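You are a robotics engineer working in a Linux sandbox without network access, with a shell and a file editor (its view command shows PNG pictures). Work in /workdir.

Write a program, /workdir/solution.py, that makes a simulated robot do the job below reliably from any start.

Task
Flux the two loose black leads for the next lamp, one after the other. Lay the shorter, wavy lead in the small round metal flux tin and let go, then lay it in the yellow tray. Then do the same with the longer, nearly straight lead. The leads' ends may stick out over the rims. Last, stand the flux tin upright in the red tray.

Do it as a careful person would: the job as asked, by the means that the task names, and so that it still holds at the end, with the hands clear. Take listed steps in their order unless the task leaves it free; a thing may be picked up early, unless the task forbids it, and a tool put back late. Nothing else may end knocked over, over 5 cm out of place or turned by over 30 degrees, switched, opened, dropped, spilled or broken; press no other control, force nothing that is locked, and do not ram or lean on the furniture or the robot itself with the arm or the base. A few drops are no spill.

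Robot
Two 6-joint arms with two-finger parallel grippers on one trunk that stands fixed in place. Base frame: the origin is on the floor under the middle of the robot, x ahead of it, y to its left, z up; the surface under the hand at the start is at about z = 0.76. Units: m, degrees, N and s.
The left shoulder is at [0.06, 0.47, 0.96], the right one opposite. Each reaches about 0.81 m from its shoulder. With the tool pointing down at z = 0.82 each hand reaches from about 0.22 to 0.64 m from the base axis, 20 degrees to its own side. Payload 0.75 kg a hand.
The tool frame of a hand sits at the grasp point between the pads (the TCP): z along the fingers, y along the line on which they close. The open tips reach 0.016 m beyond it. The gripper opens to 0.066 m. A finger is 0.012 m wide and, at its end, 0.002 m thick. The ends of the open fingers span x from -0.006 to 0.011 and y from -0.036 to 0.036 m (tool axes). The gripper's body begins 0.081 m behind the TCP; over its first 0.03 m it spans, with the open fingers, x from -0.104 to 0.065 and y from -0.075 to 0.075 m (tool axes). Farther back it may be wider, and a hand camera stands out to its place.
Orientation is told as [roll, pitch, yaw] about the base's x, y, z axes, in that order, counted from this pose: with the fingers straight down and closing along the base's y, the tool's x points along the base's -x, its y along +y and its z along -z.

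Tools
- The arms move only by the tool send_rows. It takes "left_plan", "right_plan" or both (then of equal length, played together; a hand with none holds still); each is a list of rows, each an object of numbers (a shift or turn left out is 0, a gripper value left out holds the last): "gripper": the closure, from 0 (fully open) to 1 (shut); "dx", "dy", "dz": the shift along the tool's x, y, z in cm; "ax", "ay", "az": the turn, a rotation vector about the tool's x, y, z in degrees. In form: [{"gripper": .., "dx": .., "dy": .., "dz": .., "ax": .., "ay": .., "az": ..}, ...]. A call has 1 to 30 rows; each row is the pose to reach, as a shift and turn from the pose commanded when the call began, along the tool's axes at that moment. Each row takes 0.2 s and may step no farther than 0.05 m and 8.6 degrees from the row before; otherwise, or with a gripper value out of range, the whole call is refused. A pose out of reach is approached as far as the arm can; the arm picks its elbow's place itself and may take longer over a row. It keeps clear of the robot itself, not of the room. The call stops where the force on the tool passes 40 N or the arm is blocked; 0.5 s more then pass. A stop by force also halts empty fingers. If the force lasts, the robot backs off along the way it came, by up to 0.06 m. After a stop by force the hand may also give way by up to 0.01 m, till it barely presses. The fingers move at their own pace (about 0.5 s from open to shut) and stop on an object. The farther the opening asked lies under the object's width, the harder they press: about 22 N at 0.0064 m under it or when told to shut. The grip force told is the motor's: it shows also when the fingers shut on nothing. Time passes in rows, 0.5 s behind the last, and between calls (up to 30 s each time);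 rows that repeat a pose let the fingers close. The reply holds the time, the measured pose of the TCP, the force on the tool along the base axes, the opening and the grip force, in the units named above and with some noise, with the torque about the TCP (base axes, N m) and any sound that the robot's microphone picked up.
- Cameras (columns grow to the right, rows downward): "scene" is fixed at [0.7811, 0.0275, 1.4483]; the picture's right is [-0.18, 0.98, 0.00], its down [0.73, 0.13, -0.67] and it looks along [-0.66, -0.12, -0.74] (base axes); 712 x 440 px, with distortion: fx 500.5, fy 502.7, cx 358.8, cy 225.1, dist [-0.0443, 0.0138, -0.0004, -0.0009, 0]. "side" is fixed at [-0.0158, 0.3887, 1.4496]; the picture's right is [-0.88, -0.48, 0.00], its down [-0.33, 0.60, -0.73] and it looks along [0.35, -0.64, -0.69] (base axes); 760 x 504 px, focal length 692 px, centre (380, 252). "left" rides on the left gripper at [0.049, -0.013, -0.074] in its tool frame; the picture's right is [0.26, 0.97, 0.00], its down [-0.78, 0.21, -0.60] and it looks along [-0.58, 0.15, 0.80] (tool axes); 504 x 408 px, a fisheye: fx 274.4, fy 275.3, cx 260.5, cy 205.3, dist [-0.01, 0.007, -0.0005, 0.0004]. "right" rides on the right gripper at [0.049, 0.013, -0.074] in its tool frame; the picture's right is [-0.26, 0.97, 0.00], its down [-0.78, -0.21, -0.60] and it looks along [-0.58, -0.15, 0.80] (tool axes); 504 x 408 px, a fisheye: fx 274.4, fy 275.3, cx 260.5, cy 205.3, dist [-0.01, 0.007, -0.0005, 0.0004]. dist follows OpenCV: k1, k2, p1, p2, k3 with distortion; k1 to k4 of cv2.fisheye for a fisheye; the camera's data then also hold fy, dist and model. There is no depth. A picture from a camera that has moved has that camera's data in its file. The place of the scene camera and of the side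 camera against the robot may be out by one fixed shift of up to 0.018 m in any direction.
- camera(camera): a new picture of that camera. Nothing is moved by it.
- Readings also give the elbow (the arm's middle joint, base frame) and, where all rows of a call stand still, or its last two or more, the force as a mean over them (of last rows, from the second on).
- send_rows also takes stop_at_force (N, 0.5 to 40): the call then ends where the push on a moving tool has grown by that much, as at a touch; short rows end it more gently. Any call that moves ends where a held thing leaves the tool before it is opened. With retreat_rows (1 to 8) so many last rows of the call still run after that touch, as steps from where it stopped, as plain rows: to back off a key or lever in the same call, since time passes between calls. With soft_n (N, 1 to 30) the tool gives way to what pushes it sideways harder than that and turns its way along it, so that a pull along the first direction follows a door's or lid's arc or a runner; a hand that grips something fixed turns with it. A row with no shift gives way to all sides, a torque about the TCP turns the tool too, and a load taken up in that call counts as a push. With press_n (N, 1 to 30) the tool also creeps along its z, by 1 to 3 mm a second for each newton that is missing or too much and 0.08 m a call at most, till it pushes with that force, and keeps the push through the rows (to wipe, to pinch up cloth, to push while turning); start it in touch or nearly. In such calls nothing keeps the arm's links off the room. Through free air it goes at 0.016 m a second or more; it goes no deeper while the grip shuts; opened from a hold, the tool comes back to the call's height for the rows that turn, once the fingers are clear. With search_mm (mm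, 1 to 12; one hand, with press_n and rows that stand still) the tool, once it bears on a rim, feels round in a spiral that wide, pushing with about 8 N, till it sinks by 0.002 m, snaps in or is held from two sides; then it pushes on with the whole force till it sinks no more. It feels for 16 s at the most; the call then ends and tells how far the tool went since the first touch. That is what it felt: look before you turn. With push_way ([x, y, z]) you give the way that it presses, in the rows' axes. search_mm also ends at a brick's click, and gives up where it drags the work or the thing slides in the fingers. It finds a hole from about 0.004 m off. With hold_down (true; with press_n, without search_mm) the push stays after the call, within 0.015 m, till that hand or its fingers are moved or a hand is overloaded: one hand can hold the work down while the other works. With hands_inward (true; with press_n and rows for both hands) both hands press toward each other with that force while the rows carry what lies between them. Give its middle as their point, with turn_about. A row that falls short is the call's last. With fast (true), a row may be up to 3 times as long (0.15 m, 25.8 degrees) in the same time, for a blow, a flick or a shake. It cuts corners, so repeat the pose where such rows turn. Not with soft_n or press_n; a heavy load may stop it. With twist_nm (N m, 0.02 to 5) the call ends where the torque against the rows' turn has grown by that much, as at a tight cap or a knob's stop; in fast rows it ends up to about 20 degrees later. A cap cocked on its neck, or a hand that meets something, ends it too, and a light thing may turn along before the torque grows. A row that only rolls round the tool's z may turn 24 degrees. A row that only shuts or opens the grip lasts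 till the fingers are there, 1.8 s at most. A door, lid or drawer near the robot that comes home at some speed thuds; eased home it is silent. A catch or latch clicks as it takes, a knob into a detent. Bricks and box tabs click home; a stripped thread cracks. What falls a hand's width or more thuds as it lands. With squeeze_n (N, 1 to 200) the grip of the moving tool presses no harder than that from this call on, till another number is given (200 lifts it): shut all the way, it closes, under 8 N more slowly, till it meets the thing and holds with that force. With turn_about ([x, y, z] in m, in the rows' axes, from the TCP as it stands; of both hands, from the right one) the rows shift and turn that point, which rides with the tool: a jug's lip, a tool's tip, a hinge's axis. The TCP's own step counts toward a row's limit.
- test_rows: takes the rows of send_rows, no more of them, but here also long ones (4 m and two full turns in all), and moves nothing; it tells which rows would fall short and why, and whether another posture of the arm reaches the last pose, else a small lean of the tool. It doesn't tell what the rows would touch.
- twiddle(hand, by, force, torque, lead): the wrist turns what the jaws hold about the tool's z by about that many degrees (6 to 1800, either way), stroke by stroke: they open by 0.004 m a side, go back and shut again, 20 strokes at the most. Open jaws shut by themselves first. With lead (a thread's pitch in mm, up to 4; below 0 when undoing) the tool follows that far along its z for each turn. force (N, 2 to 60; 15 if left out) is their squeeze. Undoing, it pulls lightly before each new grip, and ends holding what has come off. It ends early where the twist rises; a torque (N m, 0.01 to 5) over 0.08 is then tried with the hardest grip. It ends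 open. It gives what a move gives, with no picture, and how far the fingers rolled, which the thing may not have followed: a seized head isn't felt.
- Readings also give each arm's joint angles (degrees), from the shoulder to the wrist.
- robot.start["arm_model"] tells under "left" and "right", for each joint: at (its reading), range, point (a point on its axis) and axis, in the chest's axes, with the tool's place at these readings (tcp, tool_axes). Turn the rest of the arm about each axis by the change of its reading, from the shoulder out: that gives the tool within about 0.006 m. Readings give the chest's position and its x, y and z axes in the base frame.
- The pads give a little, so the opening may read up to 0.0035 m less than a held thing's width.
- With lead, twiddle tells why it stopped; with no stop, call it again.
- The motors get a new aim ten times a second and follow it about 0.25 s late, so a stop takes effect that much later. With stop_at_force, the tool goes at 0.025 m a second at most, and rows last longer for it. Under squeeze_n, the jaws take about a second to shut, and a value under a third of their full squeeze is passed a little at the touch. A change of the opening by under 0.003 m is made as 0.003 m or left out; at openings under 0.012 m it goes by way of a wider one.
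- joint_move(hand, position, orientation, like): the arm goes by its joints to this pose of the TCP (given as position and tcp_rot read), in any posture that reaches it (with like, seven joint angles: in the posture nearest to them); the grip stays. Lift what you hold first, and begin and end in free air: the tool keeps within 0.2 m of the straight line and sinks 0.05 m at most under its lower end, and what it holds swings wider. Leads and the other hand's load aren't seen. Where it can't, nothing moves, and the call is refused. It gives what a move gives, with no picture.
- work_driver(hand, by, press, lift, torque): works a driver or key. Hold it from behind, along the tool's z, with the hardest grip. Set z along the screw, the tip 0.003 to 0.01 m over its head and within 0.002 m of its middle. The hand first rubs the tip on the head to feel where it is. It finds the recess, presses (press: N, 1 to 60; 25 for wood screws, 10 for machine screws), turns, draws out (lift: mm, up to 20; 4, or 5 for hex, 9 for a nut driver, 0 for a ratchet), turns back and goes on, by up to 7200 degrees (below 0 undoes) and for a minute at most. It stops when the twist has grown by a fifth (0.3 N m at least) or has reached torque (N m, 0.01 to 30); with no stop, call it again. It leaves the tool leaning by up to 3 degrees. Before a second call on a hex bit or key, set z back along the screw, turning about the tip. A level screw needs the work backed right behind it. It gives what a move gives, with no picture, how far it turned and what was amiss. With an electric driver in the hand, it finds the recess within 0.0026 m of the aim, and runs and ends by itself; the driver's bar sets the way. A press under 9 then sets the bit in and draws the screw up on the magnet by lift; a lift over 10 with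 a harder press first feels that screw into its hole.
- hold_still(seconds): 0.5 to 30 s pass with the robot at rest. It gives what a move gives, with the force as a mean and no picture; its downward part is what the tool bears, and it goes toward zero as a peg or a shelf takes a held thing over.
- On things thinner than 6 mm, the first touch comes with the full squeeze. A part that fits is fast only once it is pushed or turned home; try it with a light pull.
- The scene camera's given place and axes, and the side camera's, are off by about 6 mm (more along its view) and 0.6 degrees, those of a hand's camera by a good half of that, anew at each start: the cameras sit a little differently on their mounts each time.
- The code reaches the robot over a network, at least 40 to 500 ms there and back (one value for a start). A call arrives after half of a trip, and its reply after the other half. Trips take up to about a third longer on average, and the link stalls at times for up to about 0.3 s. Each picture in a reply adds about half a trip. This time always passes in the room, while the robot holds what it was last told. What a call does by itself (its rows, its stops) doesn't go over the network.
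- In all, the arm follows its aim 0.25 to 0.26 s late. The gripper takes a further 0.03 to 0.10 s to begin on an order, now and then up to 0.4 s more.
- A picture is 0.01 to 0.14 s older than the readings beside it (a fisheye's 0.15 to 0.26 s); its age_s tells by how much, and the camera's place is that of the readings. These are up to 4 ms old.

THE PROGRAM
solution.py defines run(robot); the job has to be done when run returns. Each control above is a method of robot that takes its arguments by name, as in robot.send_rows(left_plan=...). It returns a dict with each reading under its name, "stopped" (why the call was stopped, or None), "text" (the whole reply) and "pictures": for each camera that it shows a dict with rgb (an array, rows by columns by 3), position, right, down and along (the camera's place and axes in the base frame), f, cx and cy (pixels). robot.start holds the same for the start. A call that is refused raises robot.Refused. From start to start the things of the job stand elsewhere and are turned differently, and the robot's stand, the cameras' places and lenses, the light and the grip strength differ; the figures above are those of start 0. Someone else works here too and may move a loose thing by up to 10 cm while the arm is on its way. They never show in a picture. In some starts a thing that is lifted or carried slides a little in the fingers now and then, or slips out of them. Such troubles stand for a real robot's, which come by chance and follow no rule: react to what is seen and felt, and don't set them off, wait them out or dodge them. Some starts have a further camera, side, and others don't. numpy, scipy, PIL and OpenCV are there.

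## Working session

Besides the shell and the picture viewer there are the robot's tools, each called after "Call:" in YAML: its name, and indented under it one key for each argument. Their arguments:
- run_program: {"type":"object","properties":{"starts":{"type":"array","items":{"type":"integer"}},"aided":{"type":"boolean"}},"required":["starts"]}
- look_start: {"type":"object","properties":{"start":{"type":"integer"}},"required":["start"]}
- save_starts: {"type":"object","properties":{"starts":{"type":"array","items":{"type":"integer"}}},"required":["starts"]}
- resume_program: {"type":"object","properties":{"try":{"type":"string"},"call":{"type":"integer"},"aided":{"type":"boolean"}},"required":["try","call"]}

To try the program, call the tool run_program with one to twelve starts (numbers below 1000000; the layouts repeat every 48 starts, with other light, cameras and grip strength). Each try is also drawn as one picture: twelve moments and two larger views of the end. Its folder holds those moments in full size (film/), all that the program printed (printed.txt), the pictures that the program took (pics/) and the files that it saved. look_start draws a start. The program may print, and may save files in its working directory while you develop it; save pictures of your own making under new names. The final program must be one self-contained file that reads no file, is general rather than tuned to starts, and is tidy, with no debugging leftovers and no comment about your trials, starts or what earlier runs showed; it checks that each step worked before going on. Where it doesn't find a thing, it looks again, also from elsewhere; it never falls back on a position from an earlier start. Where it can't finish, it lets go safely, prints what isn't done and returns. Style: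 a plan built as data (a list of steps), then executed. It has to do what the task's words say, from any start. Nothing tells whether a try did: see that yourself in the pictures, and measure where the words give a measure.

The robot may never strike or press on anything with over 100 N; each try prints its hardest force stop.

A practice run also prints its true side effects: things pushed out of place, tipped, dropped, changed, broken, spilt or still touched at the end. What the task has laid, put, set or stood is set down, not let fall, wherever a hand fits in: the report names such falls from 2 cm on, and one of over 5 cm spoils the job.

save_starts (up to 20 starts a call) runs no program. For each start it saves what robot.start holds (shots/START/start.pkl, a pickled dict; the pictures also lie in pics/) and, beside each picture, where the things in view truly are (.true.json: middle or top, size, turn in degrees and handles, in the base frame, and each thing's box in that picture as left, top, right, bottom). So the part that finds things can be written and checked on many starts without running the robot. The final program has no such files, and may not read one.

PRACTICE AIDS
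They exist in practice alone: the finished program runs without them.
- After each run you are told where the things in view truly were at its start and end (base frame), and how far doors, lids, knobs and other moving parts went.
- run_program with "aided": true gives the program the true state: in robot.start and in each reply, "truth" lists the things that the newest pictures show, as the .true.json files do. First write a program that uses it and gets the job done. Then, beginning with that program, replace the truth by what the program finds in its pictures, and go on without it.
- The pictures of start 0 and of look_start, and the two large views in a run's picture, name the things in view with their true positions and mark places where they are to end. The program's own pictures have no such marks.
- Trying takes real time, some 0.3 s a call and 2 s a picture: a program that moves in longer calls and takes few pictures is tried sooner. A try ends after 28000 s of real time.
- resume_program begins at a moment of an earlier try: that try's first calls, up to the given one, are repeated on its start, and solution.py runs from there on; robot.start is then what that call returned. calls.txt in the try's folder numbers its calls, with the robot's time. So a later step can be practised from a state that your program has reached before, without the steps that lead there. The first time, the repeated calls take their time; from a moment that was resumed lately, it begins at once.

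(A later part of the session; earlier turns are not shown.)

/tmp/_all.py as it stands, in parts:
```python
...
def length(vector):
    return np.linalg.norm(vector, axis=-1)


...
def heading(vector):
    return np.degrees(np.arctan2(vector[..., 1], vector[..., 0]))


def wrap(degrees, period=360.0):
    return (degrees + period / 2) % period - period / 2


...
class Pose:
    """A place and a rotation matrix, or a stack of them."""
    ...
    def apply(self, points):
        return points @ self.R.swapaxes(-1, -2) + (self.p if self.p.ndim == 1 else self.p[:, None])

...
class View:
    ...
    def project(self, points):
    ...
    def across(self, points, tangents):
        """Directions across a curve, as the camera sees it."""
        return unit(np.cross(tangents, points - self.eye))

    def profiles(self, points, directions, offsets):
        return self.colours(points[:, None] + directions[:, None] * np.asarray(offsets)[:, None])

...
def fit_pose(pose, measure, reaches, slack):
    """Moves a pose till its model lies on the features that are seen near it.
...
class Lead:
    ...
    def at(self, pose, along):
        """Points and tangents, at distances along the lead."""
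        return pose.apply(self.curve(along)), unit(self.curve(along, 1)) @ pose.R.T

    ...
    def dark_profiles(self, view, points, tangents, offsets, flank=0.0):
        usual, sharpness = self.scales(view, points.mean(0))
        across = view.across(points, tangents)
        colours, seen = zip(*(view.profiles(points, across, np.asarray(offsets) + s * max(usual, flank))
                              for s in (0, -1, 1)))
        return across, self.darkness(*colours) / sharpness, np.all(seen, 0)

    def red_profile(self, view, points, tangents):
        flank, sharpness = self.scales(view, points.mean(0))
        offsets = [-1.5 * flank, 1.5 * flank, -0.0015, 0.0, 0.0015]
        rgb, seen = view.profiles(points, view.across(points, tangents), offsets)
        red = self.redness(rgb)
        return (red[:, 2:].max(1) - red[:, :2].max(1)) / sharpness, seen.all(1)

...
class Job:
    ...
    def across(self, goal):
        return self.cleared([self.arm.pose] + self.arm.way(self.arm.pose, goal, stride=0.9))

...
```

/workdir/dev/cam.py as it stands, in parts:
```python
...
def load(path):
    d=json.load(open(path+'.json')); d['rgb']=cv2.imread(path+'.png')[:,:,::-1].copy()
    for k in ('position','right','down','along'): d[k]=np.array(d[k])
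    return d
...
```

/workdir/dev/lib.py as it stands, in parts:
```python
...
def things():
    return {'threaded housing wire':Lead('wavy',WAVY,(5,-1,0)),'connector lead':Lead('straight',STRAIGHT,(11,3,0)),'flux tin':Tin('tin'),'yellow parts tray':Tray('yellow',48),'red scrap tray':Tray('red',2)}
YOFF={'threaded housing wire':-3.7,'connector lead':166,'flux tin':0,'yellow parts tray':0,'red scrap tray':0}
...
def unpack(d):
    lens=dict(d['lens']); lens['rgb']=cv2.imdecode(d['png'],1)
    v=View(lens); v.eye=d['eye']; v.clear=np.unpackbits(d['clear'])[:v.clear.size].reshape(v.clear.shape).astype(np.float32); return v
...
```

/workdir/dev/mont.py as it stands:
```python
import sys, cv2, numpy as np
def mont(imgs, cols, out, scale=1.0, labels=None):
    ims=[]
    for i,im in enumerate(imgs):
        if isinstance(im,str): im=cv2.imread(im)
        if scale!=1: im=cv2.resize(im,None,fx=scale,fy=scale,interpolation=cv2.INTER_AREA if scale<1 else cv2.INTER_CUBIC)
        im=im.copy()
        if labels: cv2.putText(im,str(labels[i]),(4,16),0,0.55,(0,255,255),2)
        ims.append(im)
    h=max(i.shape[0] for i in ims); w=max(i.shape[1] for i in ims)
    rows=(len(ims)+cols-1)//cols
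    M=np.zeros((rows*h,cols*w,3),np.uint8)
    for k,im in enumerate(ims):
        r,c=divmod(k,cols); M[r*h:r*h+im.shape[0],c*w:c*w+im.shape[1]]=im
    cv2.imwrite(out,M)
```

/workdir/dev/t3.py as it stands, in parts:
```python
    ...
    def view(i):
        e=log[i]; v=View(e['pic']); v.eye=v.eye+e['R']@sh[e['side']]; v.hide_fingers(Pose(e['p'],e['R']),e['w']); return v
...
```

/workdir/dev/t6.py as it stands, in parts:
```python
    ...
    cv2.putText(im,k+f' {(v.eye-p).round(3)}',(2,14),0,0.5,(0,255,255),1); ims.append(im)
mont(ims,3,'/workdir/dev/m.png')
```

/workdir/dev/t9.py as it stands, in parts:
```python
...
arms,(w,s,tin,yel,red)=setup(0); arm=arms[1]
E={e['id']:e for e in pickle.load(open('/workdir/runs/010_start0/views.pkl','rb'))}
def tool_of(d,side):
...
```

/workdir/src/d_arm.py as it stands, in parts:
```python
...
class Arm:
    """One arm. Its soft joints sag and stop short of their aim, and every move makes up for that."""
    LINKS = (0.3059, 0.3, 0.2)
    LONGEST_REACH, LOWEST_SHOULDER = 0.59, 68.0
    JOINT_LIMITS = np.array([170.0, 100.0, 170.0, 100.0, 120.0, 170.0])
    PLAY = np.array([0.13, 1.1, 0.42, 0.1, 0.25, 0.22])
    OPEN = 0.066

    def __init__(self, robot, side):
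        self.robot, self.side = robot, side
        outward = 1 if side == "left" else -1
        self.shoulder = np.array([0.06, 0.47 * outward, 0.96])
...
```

```bash
cd /workdir/dev; sed -i 's/LONGEST_REACH, LOWEST_SHOULDER = 0.59, 68.0/LONGEST_REACH, LOWEST_SHOULDER = 0.574, 68.0/' ../src/d_arm.py; cat > t10.py <<'EOF'
from lib import *
import pickle
ims=[]
for run,ids in (('010_start10',('v02','v03','v06')),('010_start3',('v12','v19','v28')),('010_start0',('v08','v22')),('010_start10',('v38',))):
    E={e['id']:e for e in pickle.load(open(f'/workdir/runs/{run}/views.pkl','rb'))}
    for k in ids:
        e=E[k]; v=unpack(e['views'][0]); u=v.project(e['after'][0][None])[0]
        im=cv2.getRectSubPix(np.ascontiguousarray(v.lens['rgb'][:,:,::-1]),(220,280),(float(u[0]),140.))
        im=cv2.resize(im,None,fx=1.6,fy=1.6,interpolation=cv2.INTER_CUBIC); cv2.putText(im,run[4:]+k,(2,14),0,0.5,(0,255,255),1); ims.append(im)
mont(ims,5,'/workdir/dev/m.png')
EOF
python t10.py
```

```text
(no output)
```

View /workdir/dev/m.png

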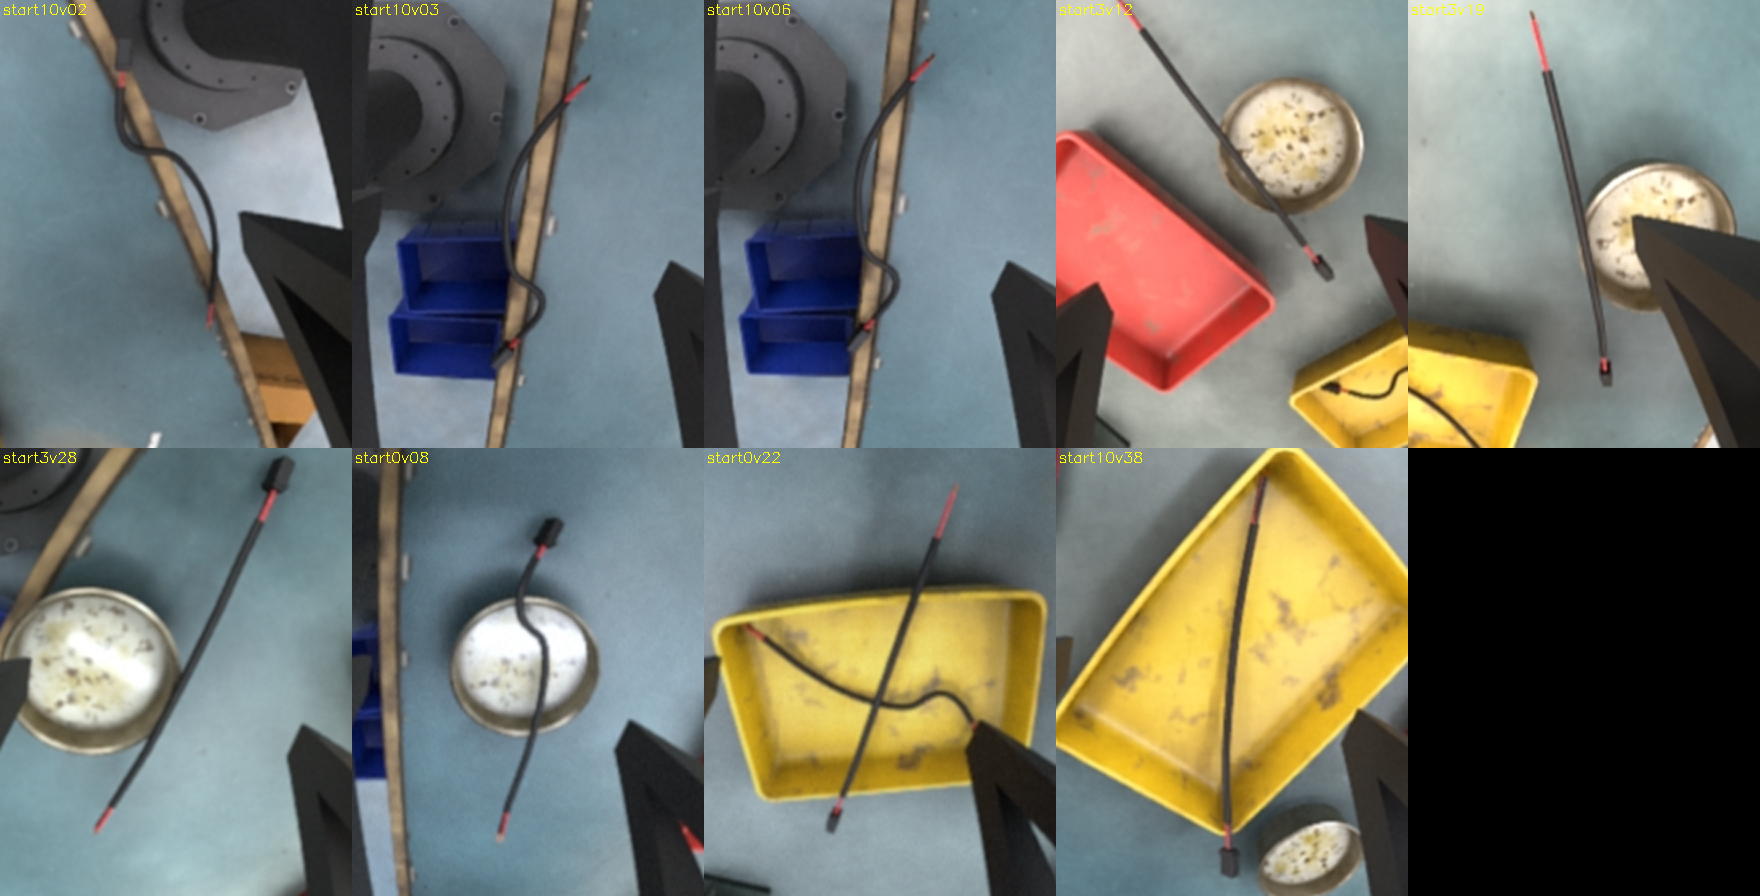

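```bash
cd /workdir/dev; cat >> lib.py <<'EOF'
import pickle
TRUENAME={'wavy lead':'threaded housing wire','straight lead':'connector lead','flux tin':'flux tin','yellow tray':'yellow parts tray','red tray':'red scrap tray'}
def entries(pattern='0[01]*',names=('wavy lead','straight lead'),kinds=('examine','follow')):
    for f in sorted(glob.glob(f'/workdir/runs/{pattern}/views.pkl')):
        for e in pickle.load(open(f,'rb')):
            if e['thing'] in names and e['kind'] in kinds:
                e['tag']=f.split('/')[-2].replace('_start','s')+e['id']; yield e
def containers_of(e):
    T=things(); out=[]
    for n,p in e['containers'].items():
        c=T[TRUENAME[n]]; c.pose=Pose(*p); out.append(c)
    return out
def correct(e,pose):
    t=e['truth'].get(TRUENAME[e['thing']])
    if t is None: return False
    ye=min(abs(wrap(heading(pose.R[:,0])-t['yaw']-s*YOFF[TRUENAME[e['thing']]],180)) for s in (1,-1))
    return bool(length(pose.p[:2]-t['centre'][:2])<0.024 and ye<16)
EOF
cat > t11.py <<'EOF'
from lib import *
T=things()
def feats(self,view,pose):
    pose=fit_pose(pose, partial(self.measure, view), (0.002, 0.002), (0.002, 0.002, 0.0005, 0.3, 0.3, 0.5))
    near=np.array([-0.0007,0,0.0007]); pts,tan=self.at(pose,self.sheath); across=view.across(pts,tan)
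    (l,s0),(a,s1),(b,s2)=(view.profiles(pts,across,near+k*0.0036) for k in (0,-1,1))
    seen=(s0&s1&s2).all(1); l,a,b=(x.max(-1) for x in (l,a,b))
    lo=((np.minimum(a,b)-l)/(np.minimum(a,b)+25)).max(1)[seen]; hi=((np.maximum(a,b)-l)/(np.maximum(a,b)+25)).max(1)[seen]
    if not seen.any(): return 'unseen'
    reds=[]
    for core in self.cores:
        red,shown=self.red_profile(view,*self.at(pose,np.linspace(*core,5)[1:-1])); reds.append(red.mean() if shown.all() else np.nan)
    _,dark,shown=self.dark_profiles(view,*self.at(pose,self.plug),[-0.0018,0.0018],0.009); plug=dark.min(1).mean() if shown.all() else np.nan
    beyond=pose.apply(self.beyond); _,dark,shown=self.dark_profiles(view,beyond,np.repeat(beyond[[2,5]]-beyond[[0,3]],3,0),near)
    by=(dark*shown).max(1).reshape(2,3).mean(1)
    return f"s{seen.mean():.2f} lo{np.percentile(lo,[10,30,50]).round(2)} hi{np.percentile(hi,[10,50]).round(2)} val{np.percentile(l[seen].min(1),[10,50,90]).round()} red{np.round(reds,2)} plug{plug:.2f} by{by.round(2)}"
rows=[]
for e in entries():
    th=T[TRUENAME[e['thing']]]; pose=Pose(*e['after']); v=unpack(e['views'][0])
    rows.append((correct(e,pose),e['kind'][0],e['tag'],e['thing'][0],feats(th,v,pose).replace('  ',' ').replace('0.','.')))
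for r in sorted(rows,key=lambda r:(r[0],r[1])):
    if r[1]=='e' and (not r[0] or hash(r[2])%2==0 or 's10' in r[2]): print(int(r[0]),*r[2:])
EOF
python t11.py
```

```text
0 010s10v07 w s.59 lo[.44 .47 .48] hi[.47 .5 ] val[49. 54. 58.] red[ nan .28] plug.16 by[. .]
0 010s10v08 w s.91 lo[-.07 .44 .46] hi[.03 .48] val[ 51. 61. 163.] red[ .39 -. ] plugnan by[ .  -.16]
0 010s10v11 w s1.00 lo[.01 .4 .46] hi[.17 .53] val[ 58. 65. 143.] red[-.  .34] plug.00 by[-.04 .14]
0 010s10v13 w s1.00 lo[.22 .34 .48] hi[.29 .5 ] val[52. 6. 9.] red[ .37 -.27] plug-.63 by[-.  .06]
0 010s10v14 w s1.00 lo[.01 .4 .46] hi[.08 .51] val[ 47. 54. 158.] red[.  .39] plug-.00 by[.02 .19]
0 010s10v16 w s1.00 lo[.2 .42 .5 ] hi[.33 .55] val[ 46. 6. 102.] red[.03 .16] plug-.00 by[-.39 -.01]
0 010s10v17 w s.66 lo[.31 .39 .4 ] hi[.4 .51] val[56. 65. 79.] red[ . nan] plugnan by[-.49 . ]
0 010s10v18 w s.84 lo[.33 .48 .53] hi[.41 .58] val[44. 54. 61.] red[-.11  nan] plugnan by[-.12 . ]
0 010s10v19 w s1.00 lo[-.02 .36 .48] hi[.15 .53] val[ 48. 59. 14.] red[-.  .36] plug-.05 by[.01 .08]
0 010s10v20 w s.91 lo[.13 .31 .41] hi[.4 .5] val[44. 75. 85.] red[nan .] plug-1.46 by[ .  -.59]
0 010s10v21 w s.38 lo[.29 .32 .34] hi[.35 .39] val[ 94. 96. 102.] red[-.06  nan] plugnan by[-.03 . ]
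0 010s10v22 w s.69 lo[.23 .29 .3 ] hi[.31 .43] val[87. 92. 97.] red[nan .1] plug.04 by[ .  -.03]
0 010s10v23 w s1.00 lo[-.21 -.13 -.07] hi[.12 .35] val[ 29. 99. 126.] red[.03 .17] plug.23 by[-.13 . ]
0 010s10v24 w s.84 lo[.15 .2 .22] hi[.26 .35] val[65. 7. 81.] red[ nan -.01] plug-.36 by[.  .01]
0 010s10v26 w s.25 lo[-.19 -.14 -.04] hi[.21 .26] val[131. 156. 177.] red[.01 nan] plugnan by[-.09 . ]
0 010s10v27 w s.91 lo[.2 .37 .4 ] hi[.39 .49] val[ 58. 68. 10.] red[nan .] plug-2.07 by[ .  -.25]
0 010s10v28 w s.94 lo[-.02 .41 .56] hi[.25 .6 ] val[37. 47. 95.] red[ nan .27] plug.17 by[ .  -.15]
0 010s10v29 w s1.00 lo[-.03 .27 .4 ] hi[.03 .46] val[ 46. 65. 165.] red[-.01 .38] plug.01 by[-.19 -.01]
0 010s10v31 w s1.00 lo[-.1  .31 .47] hi[-.02 .52] val[ 44. 59. 139.] red[ .33 -.02] plug-.98 by[-. -.1]
0 010s10v32 w s.88 lo[.26 .33 .4 ] hi[.4 .49] val[61. 76. 84.] red[ nan -.04] plug-.45 by[.  .24]
0 010s10v33 w s.66 lo[.37 .51 .59] hi[.42 .64] val[38. 43. 54.] red[.03 nan] plugnan by[-.02 . ]
0 010s10v34 w s1.00 lo[-.  .39 .51] hi[.19 .55] val[ 5. 6. 125.] red[-.  .29] plug-.03 by[-.08 . ]
0 010s10v35 w s1.00 lo[-.05 .34 .49] hi[.03 .57] val[ 41. 51. 116.] red[ .37 -.1 ] plug-.67 by[ .  -.15]
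0 010s10v38 w s1.00 lo[.2 .39 .54] hi[.32 .59] val[ 69. 72. 11.] red[-.01 .21] plug.07 by[-.55 -. ]
0 010s10v39 s s.61 lo[.19 .23 .24] hi[.3 .34] val[49. 51. 53.] red[nan nan] plugnan by[. .]
0 010s10v40 s s.82 lo[-.02 .05 .11] hi[.14 .21] val[16. 18. 199.] red[.08 nan] plugnan by[-.2 . ]
0 010s10v42 s s1.00 lo[.05 .09 .1 ] hi[.11 .15] val[173. 202. 222.] red[-.  -.05] plug-.02 by[-.01 .01]
0 010s10v55 w s.44 lo[.58 .6 .61] hi[.6 .61] val[74. 81. 85.] red[.03 nan] plugnan by[.06 . ]
1 007s0v03 w s1.00 lo[.46 .48 .49] hi[.49 .52] val[61. 67. 72.] red[.26 .26] plug-.17 by[-.01 .01]
1 007s0v10 w s1.00 lo[.33 .53 .57] hi[.56 .59] val[68. 75. 85.] red[.13 .12] plug-.11 by[-.04 .04]
1 007s0v11 s s1.00 lo[.43 .45 .47] hi[.46 .49] val[46. 59. 63.] red[.28 .33] plugnan by[-.01 . ]
1 007s0v14 s s1.00 lo[.08 .32 .39] hi[.22 .43] val[46. 56. 62.] red[.22 .42] plugnan by[-. .]
1 007s0v15 s s1.00 lo[.25 .45 .49] hi[.45 .54] val[57. 62. 88.] red[.37 .32] plug.15 by[ .  -.01]
1 010s0v02 w s1.00 lo[.36 .39 .4 ] hi[.41 .46] val[34. 49. 6.] red[.35 .24] plug.24 by[ .  -.02]
1 010s0v05 w s1.00 lo[.46 .48 .49] hi[.48 .51] val[6. 65. 71.] red[.22 .24] plug-.14 by[-.01 .01]
1 010s0v11 w s1.00 lo[.08 .38 .48] hi[.25 .5 ] val[55. 69. 93.] red[.34 .21] plug-.14 by[-.  -.03]
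1 010s0v14 w s1.00 lo[.46 .53 .55] hi[.55 .6 ] val[7. 78. 89.] red[.17 .16] plug-.19 by[-.07 -.17]
1 010s0v15 s s1.00 lo[.42 .45 .46] hi[.46 .49] val[53. 64. 71.] red[.26 .34] plugnan by[-.01 . ]
1 010s0v18 s s1.00 lo[.14 .34 .37] hi[.34 .43] val[48. 59. 66.] red[.24 .41] plugnan by[. .]
1 010s0v19 s s1.00 lo[.24 .43 .47] hi[.37 .53] val[ 64. 72. 101.] red[.32 .38] plug.22 by[ .  -.01]
1 010s0v27 w s1.00 lo[.5 .57 .61] hi[.61 .66] val[45. 54. 6.] red[.25 .19] plug.32 by[-.39 -.01]
1 010s1v10 s s1.00 lo[.53 .55 .56] hi[.55 .57] val[5. 57. 61.] red[.33 .28] plug.46 by[. .]
1 010s1v13 s s1.00 lo[.27 .38 .42] hi[.3 .48] val[56. 64. 73.] red[.28 .36] plug.23 by[.01 . ]
1 010s1v21 w s1.00 lo[.15 .47 .61] hi[.59 .63] val[49. 75. 8.] red[.22 .16] plug.38 by[-.07 -.04]
1 010s1v22 s s1.00 lo[.33 .42 .52] hi[.36 .62] val[55. 68. 89.] red[.35 .28] plug.46 by[.01 . ]
1 010s10v02 w s1.00 lo[.13 .33 .52] hi[.4 .58] val[39. 53. 6.] red[.12 .14] plug-.30 by[.01 .17]
1 010s10v03 w s1.00 lo[-.05 .2  .26] hi[.29 .48] val[45. 49. 59.] red[.25 .27] plug-1.12 by[ .01 -.43]
1 010s10v04 w s1.00 lo[-.07 .18 .23] hi[.29 .46] val[44. 48. 6.] red[.27 .25] plug-1.32 by[-.01 -.42]
1 010s10v05 w s1.00 lo[-.06 .15 .24] hi[.11 .44] val[48. 51. 65.] red[.26 .28] plug-.78 by[-.  -.01]
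1 010s10v06 w s1.00 lo[.12 .21 .28] hi[.34 .47] val[48. 53. 63.] red[.23 .25] plug-1.25 by[ .01 -.03]
1 010s10v43 s s1.00 lo[.54 .6 .62] hi[.58 .63] val[49. 58. 69.] red[.05 .16] plugnan by[.02 . ]
1 010s10v46 s s1.00 lo[.26 .5 .56] hi[.31 .59] val[45. 55. 67.] red[.23 .41] plug.34 by[-.09 . ]
1 010s10v49 s s1.00 lo[.51 .56 .62] hi[.54 .64] val[52. 7. 75.] red[.27 .36] plug.35 by[-. .]
1 010s10v56 s s1.00 lo[-.11 .19 .43] hi[.14 .51] val[59. 76. 88.] red[ .36 -.23] plug.05 by[ .  -.04]
1 010s2v02 w s1.00 lo[.39 .41 .45] hi[.44 .51] val[4. 49. 6.] red[.29 .34] plug.14 by[-. .]
1 010s2v06 w s1.00 lo[.05 .3 .54] hi[.14 .56] val[56. 61. 89.] red[.3 .36] plug.10 by[-.01 -. ]
1 010s2v11 s s1.00 lo[.41 .43 .45] hi[.44 .47] val[43. 51. 59.] red[ nan .32] plug.43 by[ .  -.01]
1 010s2v18 s s1.00 lo[.4 .55 .62] hi[.54 .63] val[49. 61. 65.] red[.25 .32] plug.35 by[.01 . ]
1 010s2v23 w s1.00 lo[.33 .57 .6 ] hi[.63 .66] val[47. 59. 66.] red[.17 .23] plug-.03 by[-.15 -.13]
1 010s2v24 s s1.00 lo[.27 .43 .53] hi[.35 .57] val[56. 62. 77.] red[.34 .22] plug.40 by[.  .07]
1 010s29v11 s s1.00 lo[.43 .46 .47] hi[.47 .5 ] val[46. 6. 66.] red[.44 .21] plug.40 by[ . -.]
1 010s29v16 s s1.00 lo[.26 .4 .47] hi[.3 .53] val[55. 69. 76.] red[ nan .31] plug.32 by[. .]
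1 010s29v17 s s1.00 lo[.32 .47 .51] hi[.41 .59] val[47. 55. 66.] red[.31 .27] plug.35 by[-. -.]
1 010s29v20 s s1.00 lo[.4 .55 .58] hi[.53 .62] val[51. 74. 83.] red[.4 .14] plug.24 by[ .  -.06]
1 010s29v25 w s.53 lo[.44 .52 .55] hi[.61 .63] val[47. 59. 67.] red[.15 .19] plug-.11 by[-.05 .1 ]
1 010s29v26 s s1.00 lo[.38 .55 .6 ] hi[.55 .65] val[39. 55. 69.] red[ nan .15] plug.27 by[ .  -.19]
1 010s3v05 w s1.00 lo[.01 .25 .47] hi[.29 .53] val[66. 75. 86.] red[.2 .19] plug-.16 by[-.  .01]
1 010s3v10 s s1.00 lo[.38 .41 .42] hi[.4 .43] val[62. 64. 71.] red[.22 .21] plug.43 by[-.01 -.01]
1 010s3v13 s s1.00 lo[.05 .24 .43] hi[.34 .5 ] val[56. 61. 67.] red[ nan .34] plug.18 by[ .  -.04]
1 010s3v23 s s1.00 lo[.21 .29 .31] hi[.32 .38] val[6. 62. 69.] red[.13 .36] plugnan by[.02 . ]
```

```bash
cd /workdir && ls && wc -l src/*.py && cat dev/build.sh && cat src/a_head.py src/b_view.py
```

```text
__pycache__
dev
pics
runs
shots
solution.py
src
start0
   99 src/a_head.py
  188 src/b_view.py
  408 src/c_things.py
  148 src/d_arm.py
  117 src/e_choose.py
  309 src/f_job.py
   86 src/z_debug.py
 1355 total
#!/bin/sh
cd /workdir
if [ "$1" = final ]; then cat src/[a-y]_*.py > solution.py; else cat src/[a-z]_*.py > solution.py; fi
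python -m py_compile solution.py && wc -l solution.py
"""Flux two leads in the tin, lay them in the yellow tray, and stand the tin in the red tray.

The job is a list of steps, each of which takes one thing to another. Things are found roughly in any
picture by their shape and colour, and measured exactly by the working hand's camera, close up, because
only that camera's place against the fingertips can be known well. Lengths are in m, angles in degrees.
"""
from dataclasses import dataclass
from functools import partial
from itertools import product

import cv2
import numpy as np
from scipy.interpolate import CubicSpline
from scipy.spatial.transform import Rotation

BENCH = 0.76
PLATE_EDGE, PLATE_TOP = 0.177, 0.835
WORK_AREA = ((0.17, -0.48), (0.64, 0.32))
UP = np.array([0.0, 0.0, 1.0])
TOOL_DOWN = np.diag([-1.0, 1.0, -1.0])
IMPOSSIBLE = 1000.0


# ---------------------------------------------------------------- geometry

def turn(axis, degrees):
    """Rotation matrices about the coordinate axis 0, 1 or 2."""
    c, s = np.cos(np.radians(degrees)), np.sin(np.radians(degrees))
    i, j = (axis + 1) % 3, (axis + 2) % 3
    matrix = np.zeros(c.shape + (3, 3))
    matrix[..., axis, axis] = 1
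    matrix[..., i, i] = matrix[..., j, j] = c
    matrix[..., i, j], matrix[..., j, i] = -s, s
    return matrix


def spin(vector):
    """Rotation matrix of a rotation vector."""
    return Rotation.from_rotvec(vector, degrees=True).as_matrix()


def spin_of(matrix):
    return Rotation.from_matrix(matrix).as_rotvec(degrees=True)


def length(vector):
    return np.linalg.norm(vector, axis=-1)


def unit(vector):
    return vector / (length(vector)[..., None] + 1e-12)


def heading(vector):
    return np.degrees(np.arctan2(vector[..., 1], vector[..., 0]))


def wrap(degrees, period=360.0):
    return (degrees + period / 2) % period - period / 2


def ramp(value, low, high):
    """0 up to low, 1 from high on."""
    return np.clip((value - low) / (high - low), 0.0, 1.0)


def combinations(*choices):
    """Every combination of the choices, as one array for each of them."""
    return [grid.ravel() for grid in np.meshgrid(*choices, indexing="ij")]


@dataclass
class Pose:
    """A place and a rotation matrix, or a stack of them."""
    p: np.ndarray
    R: np.ndarray

    def __getitem__(self, index):
        return Pose(self.p[index], self.R[index])

    def __matmul__(self, other):
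        return Pose(self.p + self.R @ other.p, self.R @ other.R)

    def inverse(self):
        return Pose(-self.R.T @ self.p, self.R.T)

    def apply(self, points):
        return points @ self.R.swapaxes(-1, -2) + (self.p if self.p.ndim == 1 else self.p[:, None])

    def shifted(self, shift):
        return Pose(self.p + shift, self.R)

    def raised(self, height):
        return self.shifted(np.multiply.outer(height, UP))


class Failed(Exception):
    """An attempt went wrong, so that the step has to be tried again."""


# ---------------------------------------------------------------- pictures

# A finger's outline in the tool frame, y counted outward from its pad: down the outer edge, across the tip, up
# the inner edge. With the further corners it encloses the whole finger.
FINGER_OUTLINE = np.array([[16.0, 20.6, -20.9], [9.1, 0.2, 18.9], [-0.8, -0.3, 17.0], [-27.0, 7.2, -51.5]]) / 1000
FINGER_CORNERS = np.array([[27, 4, -38], [28, 28, -38], [26, 30, -52], [20, 32, -70], [20, 3, -70], [-29, 4, -70],
                           [-30, 32, -70]]) / 1000
FINGERTIP = np.array([0.004, 0.0, 0.017])


def on_finger(points, side, opening):
    """Places points of the finger model on one finger (side -1 or 1), in the tool frame."""
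    return (points + [0.0, opening / 2, 0.0]) * [1, side, 1]


class View:
    """A picture that tells the colour seen at points in space."""

    def __init__(self, picture):
        self.lens = picture
        self.eye = np.array(picture["position"], float)
        u, _, v = np.linalg.svd(np.array([picture["right"], picture["down"], picture["along"]], float))
        self.axes = u @ v
        self.rgb = cv2.GaussianBlur(np.asarray(picture["rgb"], np.float32), (0, 0), 0.6)
        self.clear = np.ones(self.rgb.shape[:2], np.float32)
        self.fisheye = picture.get("model") == "fisheye"
        if self.fisheye:
            rows, columns = np.indices(self.clear.shape)
            self.clear[np.hypot(columns - picture["cx"], rows - picture["cy"]) > picture["f"]] = 0

    def project(self, points):
        x, y, z = np.moveaxis((points - self.eye) @ self.axes.T, -1, 0)
        k = self.lens.get("dist", np.zeros(5))
        if self.fisheye:
            radius = np.hypot(x, y) + 1e-12
            angle = np.arctan2(radius, z)
            scale = angle * np.polyval([k[3], k[2], k[1], k[0], 1.0], angle ** 2) / radius
            u, v = x * scale, y * scale
        else:
            x, y = (np.clip(c / np.maximum(z, 1e-6), -1.5, 1.5) for c in (x, y))
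            r2 = x * x + y * y
            scale = np.polyval([k[4], k[1], k[0], 1.0], r2)
            u = x * scale + 2 * k[2] * x * y + k[3] * (r2 + 2 * x * x)
            v = y * scale + 2 * k[3] * x * y + k[2] * (r2 + 2 * y * y)
        f = self.lens["f"]
        return np.stack([u * f + self.lens["cx"], v * self.lens.get("fy", f) + self.lens["cy"]], -1)

    def colours(self, points):
        """The colours at a grid of points, and which of these points the picture shows."""
        pixels = self.project(points).astype(np.float32)
        return (cv2.remap(self.rgb, pixels, None, cv2.INTER_LINEAR, borderMode=cv2.BORDER_REPLICATE),
                cv2.remap(self.clear, pixels, None, cv2.INTER_LINEAR) > 0.99)

    def pixel_size(self, point):
        return length(point - self.eye) / self.lens["f"]

    def onto(self, points, height):
        """Where the rays to the points meet a level plane."""
        rays = points - self.eye
        return self.eye + rays * ((height - self.eye[2]) / rays[..., 2:])

    def across(self, points, tangents):
        """Directions across a curve, as the camera sees it."""
        return unit(np.cross(tangents, points - self.eye))

    def profiles(self, points, directions, offsets):
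        return self.colours(points[:, None] + directions[:, None] * np.asarray(offsets)[:, None])

    def hide(self, corners):
        """Marks what lies behind a convex body as not shown."""
        points = ((corners[:, None] + corners) / 2).reshape(-1, 3)
        hull = cv2.convexHull(self.project(points).round().astype(np.int32))
        cv2.fillConvexPoly(self.clear, hull, 0)
        cv2.polylines(self.clear, [hull], True, 0, 5)


class Plan:
    """A view laid out from above on a level plane, over a box of places and a margin round it."""

    def __init__(self, view, box, height, cell, margin):
        self.cell, self.height = cell, height
        self.margin = int(np.ceil(margin / cell))
        self.low = np.array(box[0], float)
        self.size = np.ceil((np.array(box[1]) - self.low) / cell).astype(int)
        x, y = np.meshgrid(*(self.low[i] + cell * np.arange(-self.margin, self.size[i] + self.margin)
                             for i in (0, 1)), indexing="ij")
        self.rgb, self.seen = view.colours(np.dstack([x, y, np.full_like(x, height)]))
        self.middle = self.place(self.size / 2)

    def place(self, index):
        return np.append(self.low + self.cell * np.asarray(index), self.height)

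    def inner(self, layer, shift=(0, 0)):
        """The part of a layer that lies over the box, shifted by whole cells."""
        i, j = self.margin + shift[0], self.margin + shift[1]
        return layer[i:i + self.size[0], j:j + self.size[1]]

    def total(self, layers, offsets):
        """For every place in the box, the sum of the layers' values, each at its offset from that place."""
        shifts = np.clip(np.round(offsets[:, :2] / self.cell), -self.margin, self.margin).astype(int)
        result = np.zeros(self.size, np.float32)
        for layer, shift in zip(layers, shifts):
            result += self.inner(layer, shift)
        return result

    def lines(self, channel, flank, count):
        """For each of some directions: the channel along a short line, and along its two flanks."""
        for angle in np.arange(count) * np.pi / count:
            along = np.array([np.sin(angle), np.cos(angle)])
            kernel = np.zeros((9, 9), np.float32)
            cv2.line(kernel, *(np.round(4 + s * 2.4 * along).astype(int).tolist() for s in (-1, 1)), 1.0)
            line = cv2.filter2D(channel, -1, kernel / kernel.sum())
            shift = np.array([along[1], -along[0]]) * flank / self.cell
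            yield line, *(cv2.warpAffine(line, np.c_[np.eye(2), s * shift], line.shape[1::-1],
                                         borderMode=cv2.BORDER_REPLICATE) for s in (-1, 1))


def direction_index(tangents, count):
    return np.round(np.arctan2(tangents[:, 1], tangents[:, 0]) * count / np.pi).astype(int) % count


def peak(scores):
    index = np.unravel_index(scores.argmax(), scores.shape)
    return float(scores[index]), index


def best_offsets(strength, offsets, reach):
    """For each profile: the offset of its strongest feature within reach, and that feature's strength."""
    best = (strength * (1 - 0.4 * (offsets / reach) ** 2) - (abs(offsets) > reach)).argmax(1)
    return offsets[best], strength[np.arange(len(best)), best]


def fit_pose(pose, measure, reaches, slack):
    """Moves a pose till its model lies on the features that are seen near it.

    measure(pose, reach) gives model points, directions, the features' offsets along these, and weights.
    slack: how far the pose may well shift along, and turn about, the base axes.
    """
    stiffness = np.diag(0.001 / np.r_[slack[:3], np.radians(slack[3:])])
    total = np.zeros(6)
    for reach in reaches:
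        points, directions, offsets, weights = measure(pose, reach)
        rows = np.hstack([directions, np.cross(points - pose.p, directions)])
        step = np.zeros(6)
        for scale in (1.0, 0.5, 0.25):
            w = weights / np.sqrt(1 + ((rows @ step - offsets) / (scale * reach)) ** 2)
            step = np.linalg.lstsq(np.vstack([rows * w[:, None], stiffness]),
                                   np.r_[offsets * w, -stiffness @ total], rcond=None)[0]
        total += step
        pose = Pose(pose.p + step[:3], spin(np.degrees(step[3:])) @ pose.R)
    return pose


def joined(parts):
    return tuple(np.concatenate(column) for column in zip(*parts))


def camera_shift(picture, tool, opening):
    """How far a hand's camera sits from its stated place (tool axes), judged by the fingers' outline."""
    view = View(picture)
    pieces = [(0, np.linspace(0.35, 0.95, 12)), (1, np.linspace(0.25, 0.75, 4)), (2, np.linspace(0.03, 0.5, 12))]
    edge = np.diff(FINGER_OUTLINE, axis=0)
    outline = np.vstack([FINGER_OUTLINE[i] + np.outer(part, edge[i]) for i, part in pieces])
    ahead = outline + np.vstack([np.outer(np.ones_like(part), edge[i]) for i, part in pieces])
    points, onward = (tool.apply(np.vstack([on_finger(c, side, opening) for side in (-1, 1)])) - tool.p
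                      for c in (outline, ahead))
    tangents = (onward - points) * np.repeat([1, -1], len(outline))[:, None]

    def rise(pose, offsets, half):
        at = pose.apply(points)
        outward = view.across(at, tangents)
        inside, outside = (np.log(view.profiles(at, outward, offsets + s * half)[0].max(-1) + 20) for s in (-1, 1))
        return at, outward, outside - inside

    def measure(pose, reach):
        offsets = np.linspace(-reach, reach, 41)
        at, outward, strength = rise(pose, offsets, 0.0005)
        found, strength = best_offsets(strength, offsets, reach)
        return at, outward, found, 3 * ramp(strength, 0.1, 0.4)

    steps = np.arange(-0.009, 0.0091, 0.0015)
    guesses = [Pose(tool.p + np.array(shift) @ view.axes, np.eye(3))
               for shift in product(steps, steps, steps[::3])]
    guess = max(guesses, key=lambda pose: np.clip(rise(pose, np.zeros(1), 0.0013)[2], -1, 1).mean())
    fitted = fit_pose(guess, measure, (0.003, 0.002, 0.0015, 0.001), (0.005,) * 3 + (0.01,) * 3)
    return tool.R.T @ (tool.p - fitted.p)
```

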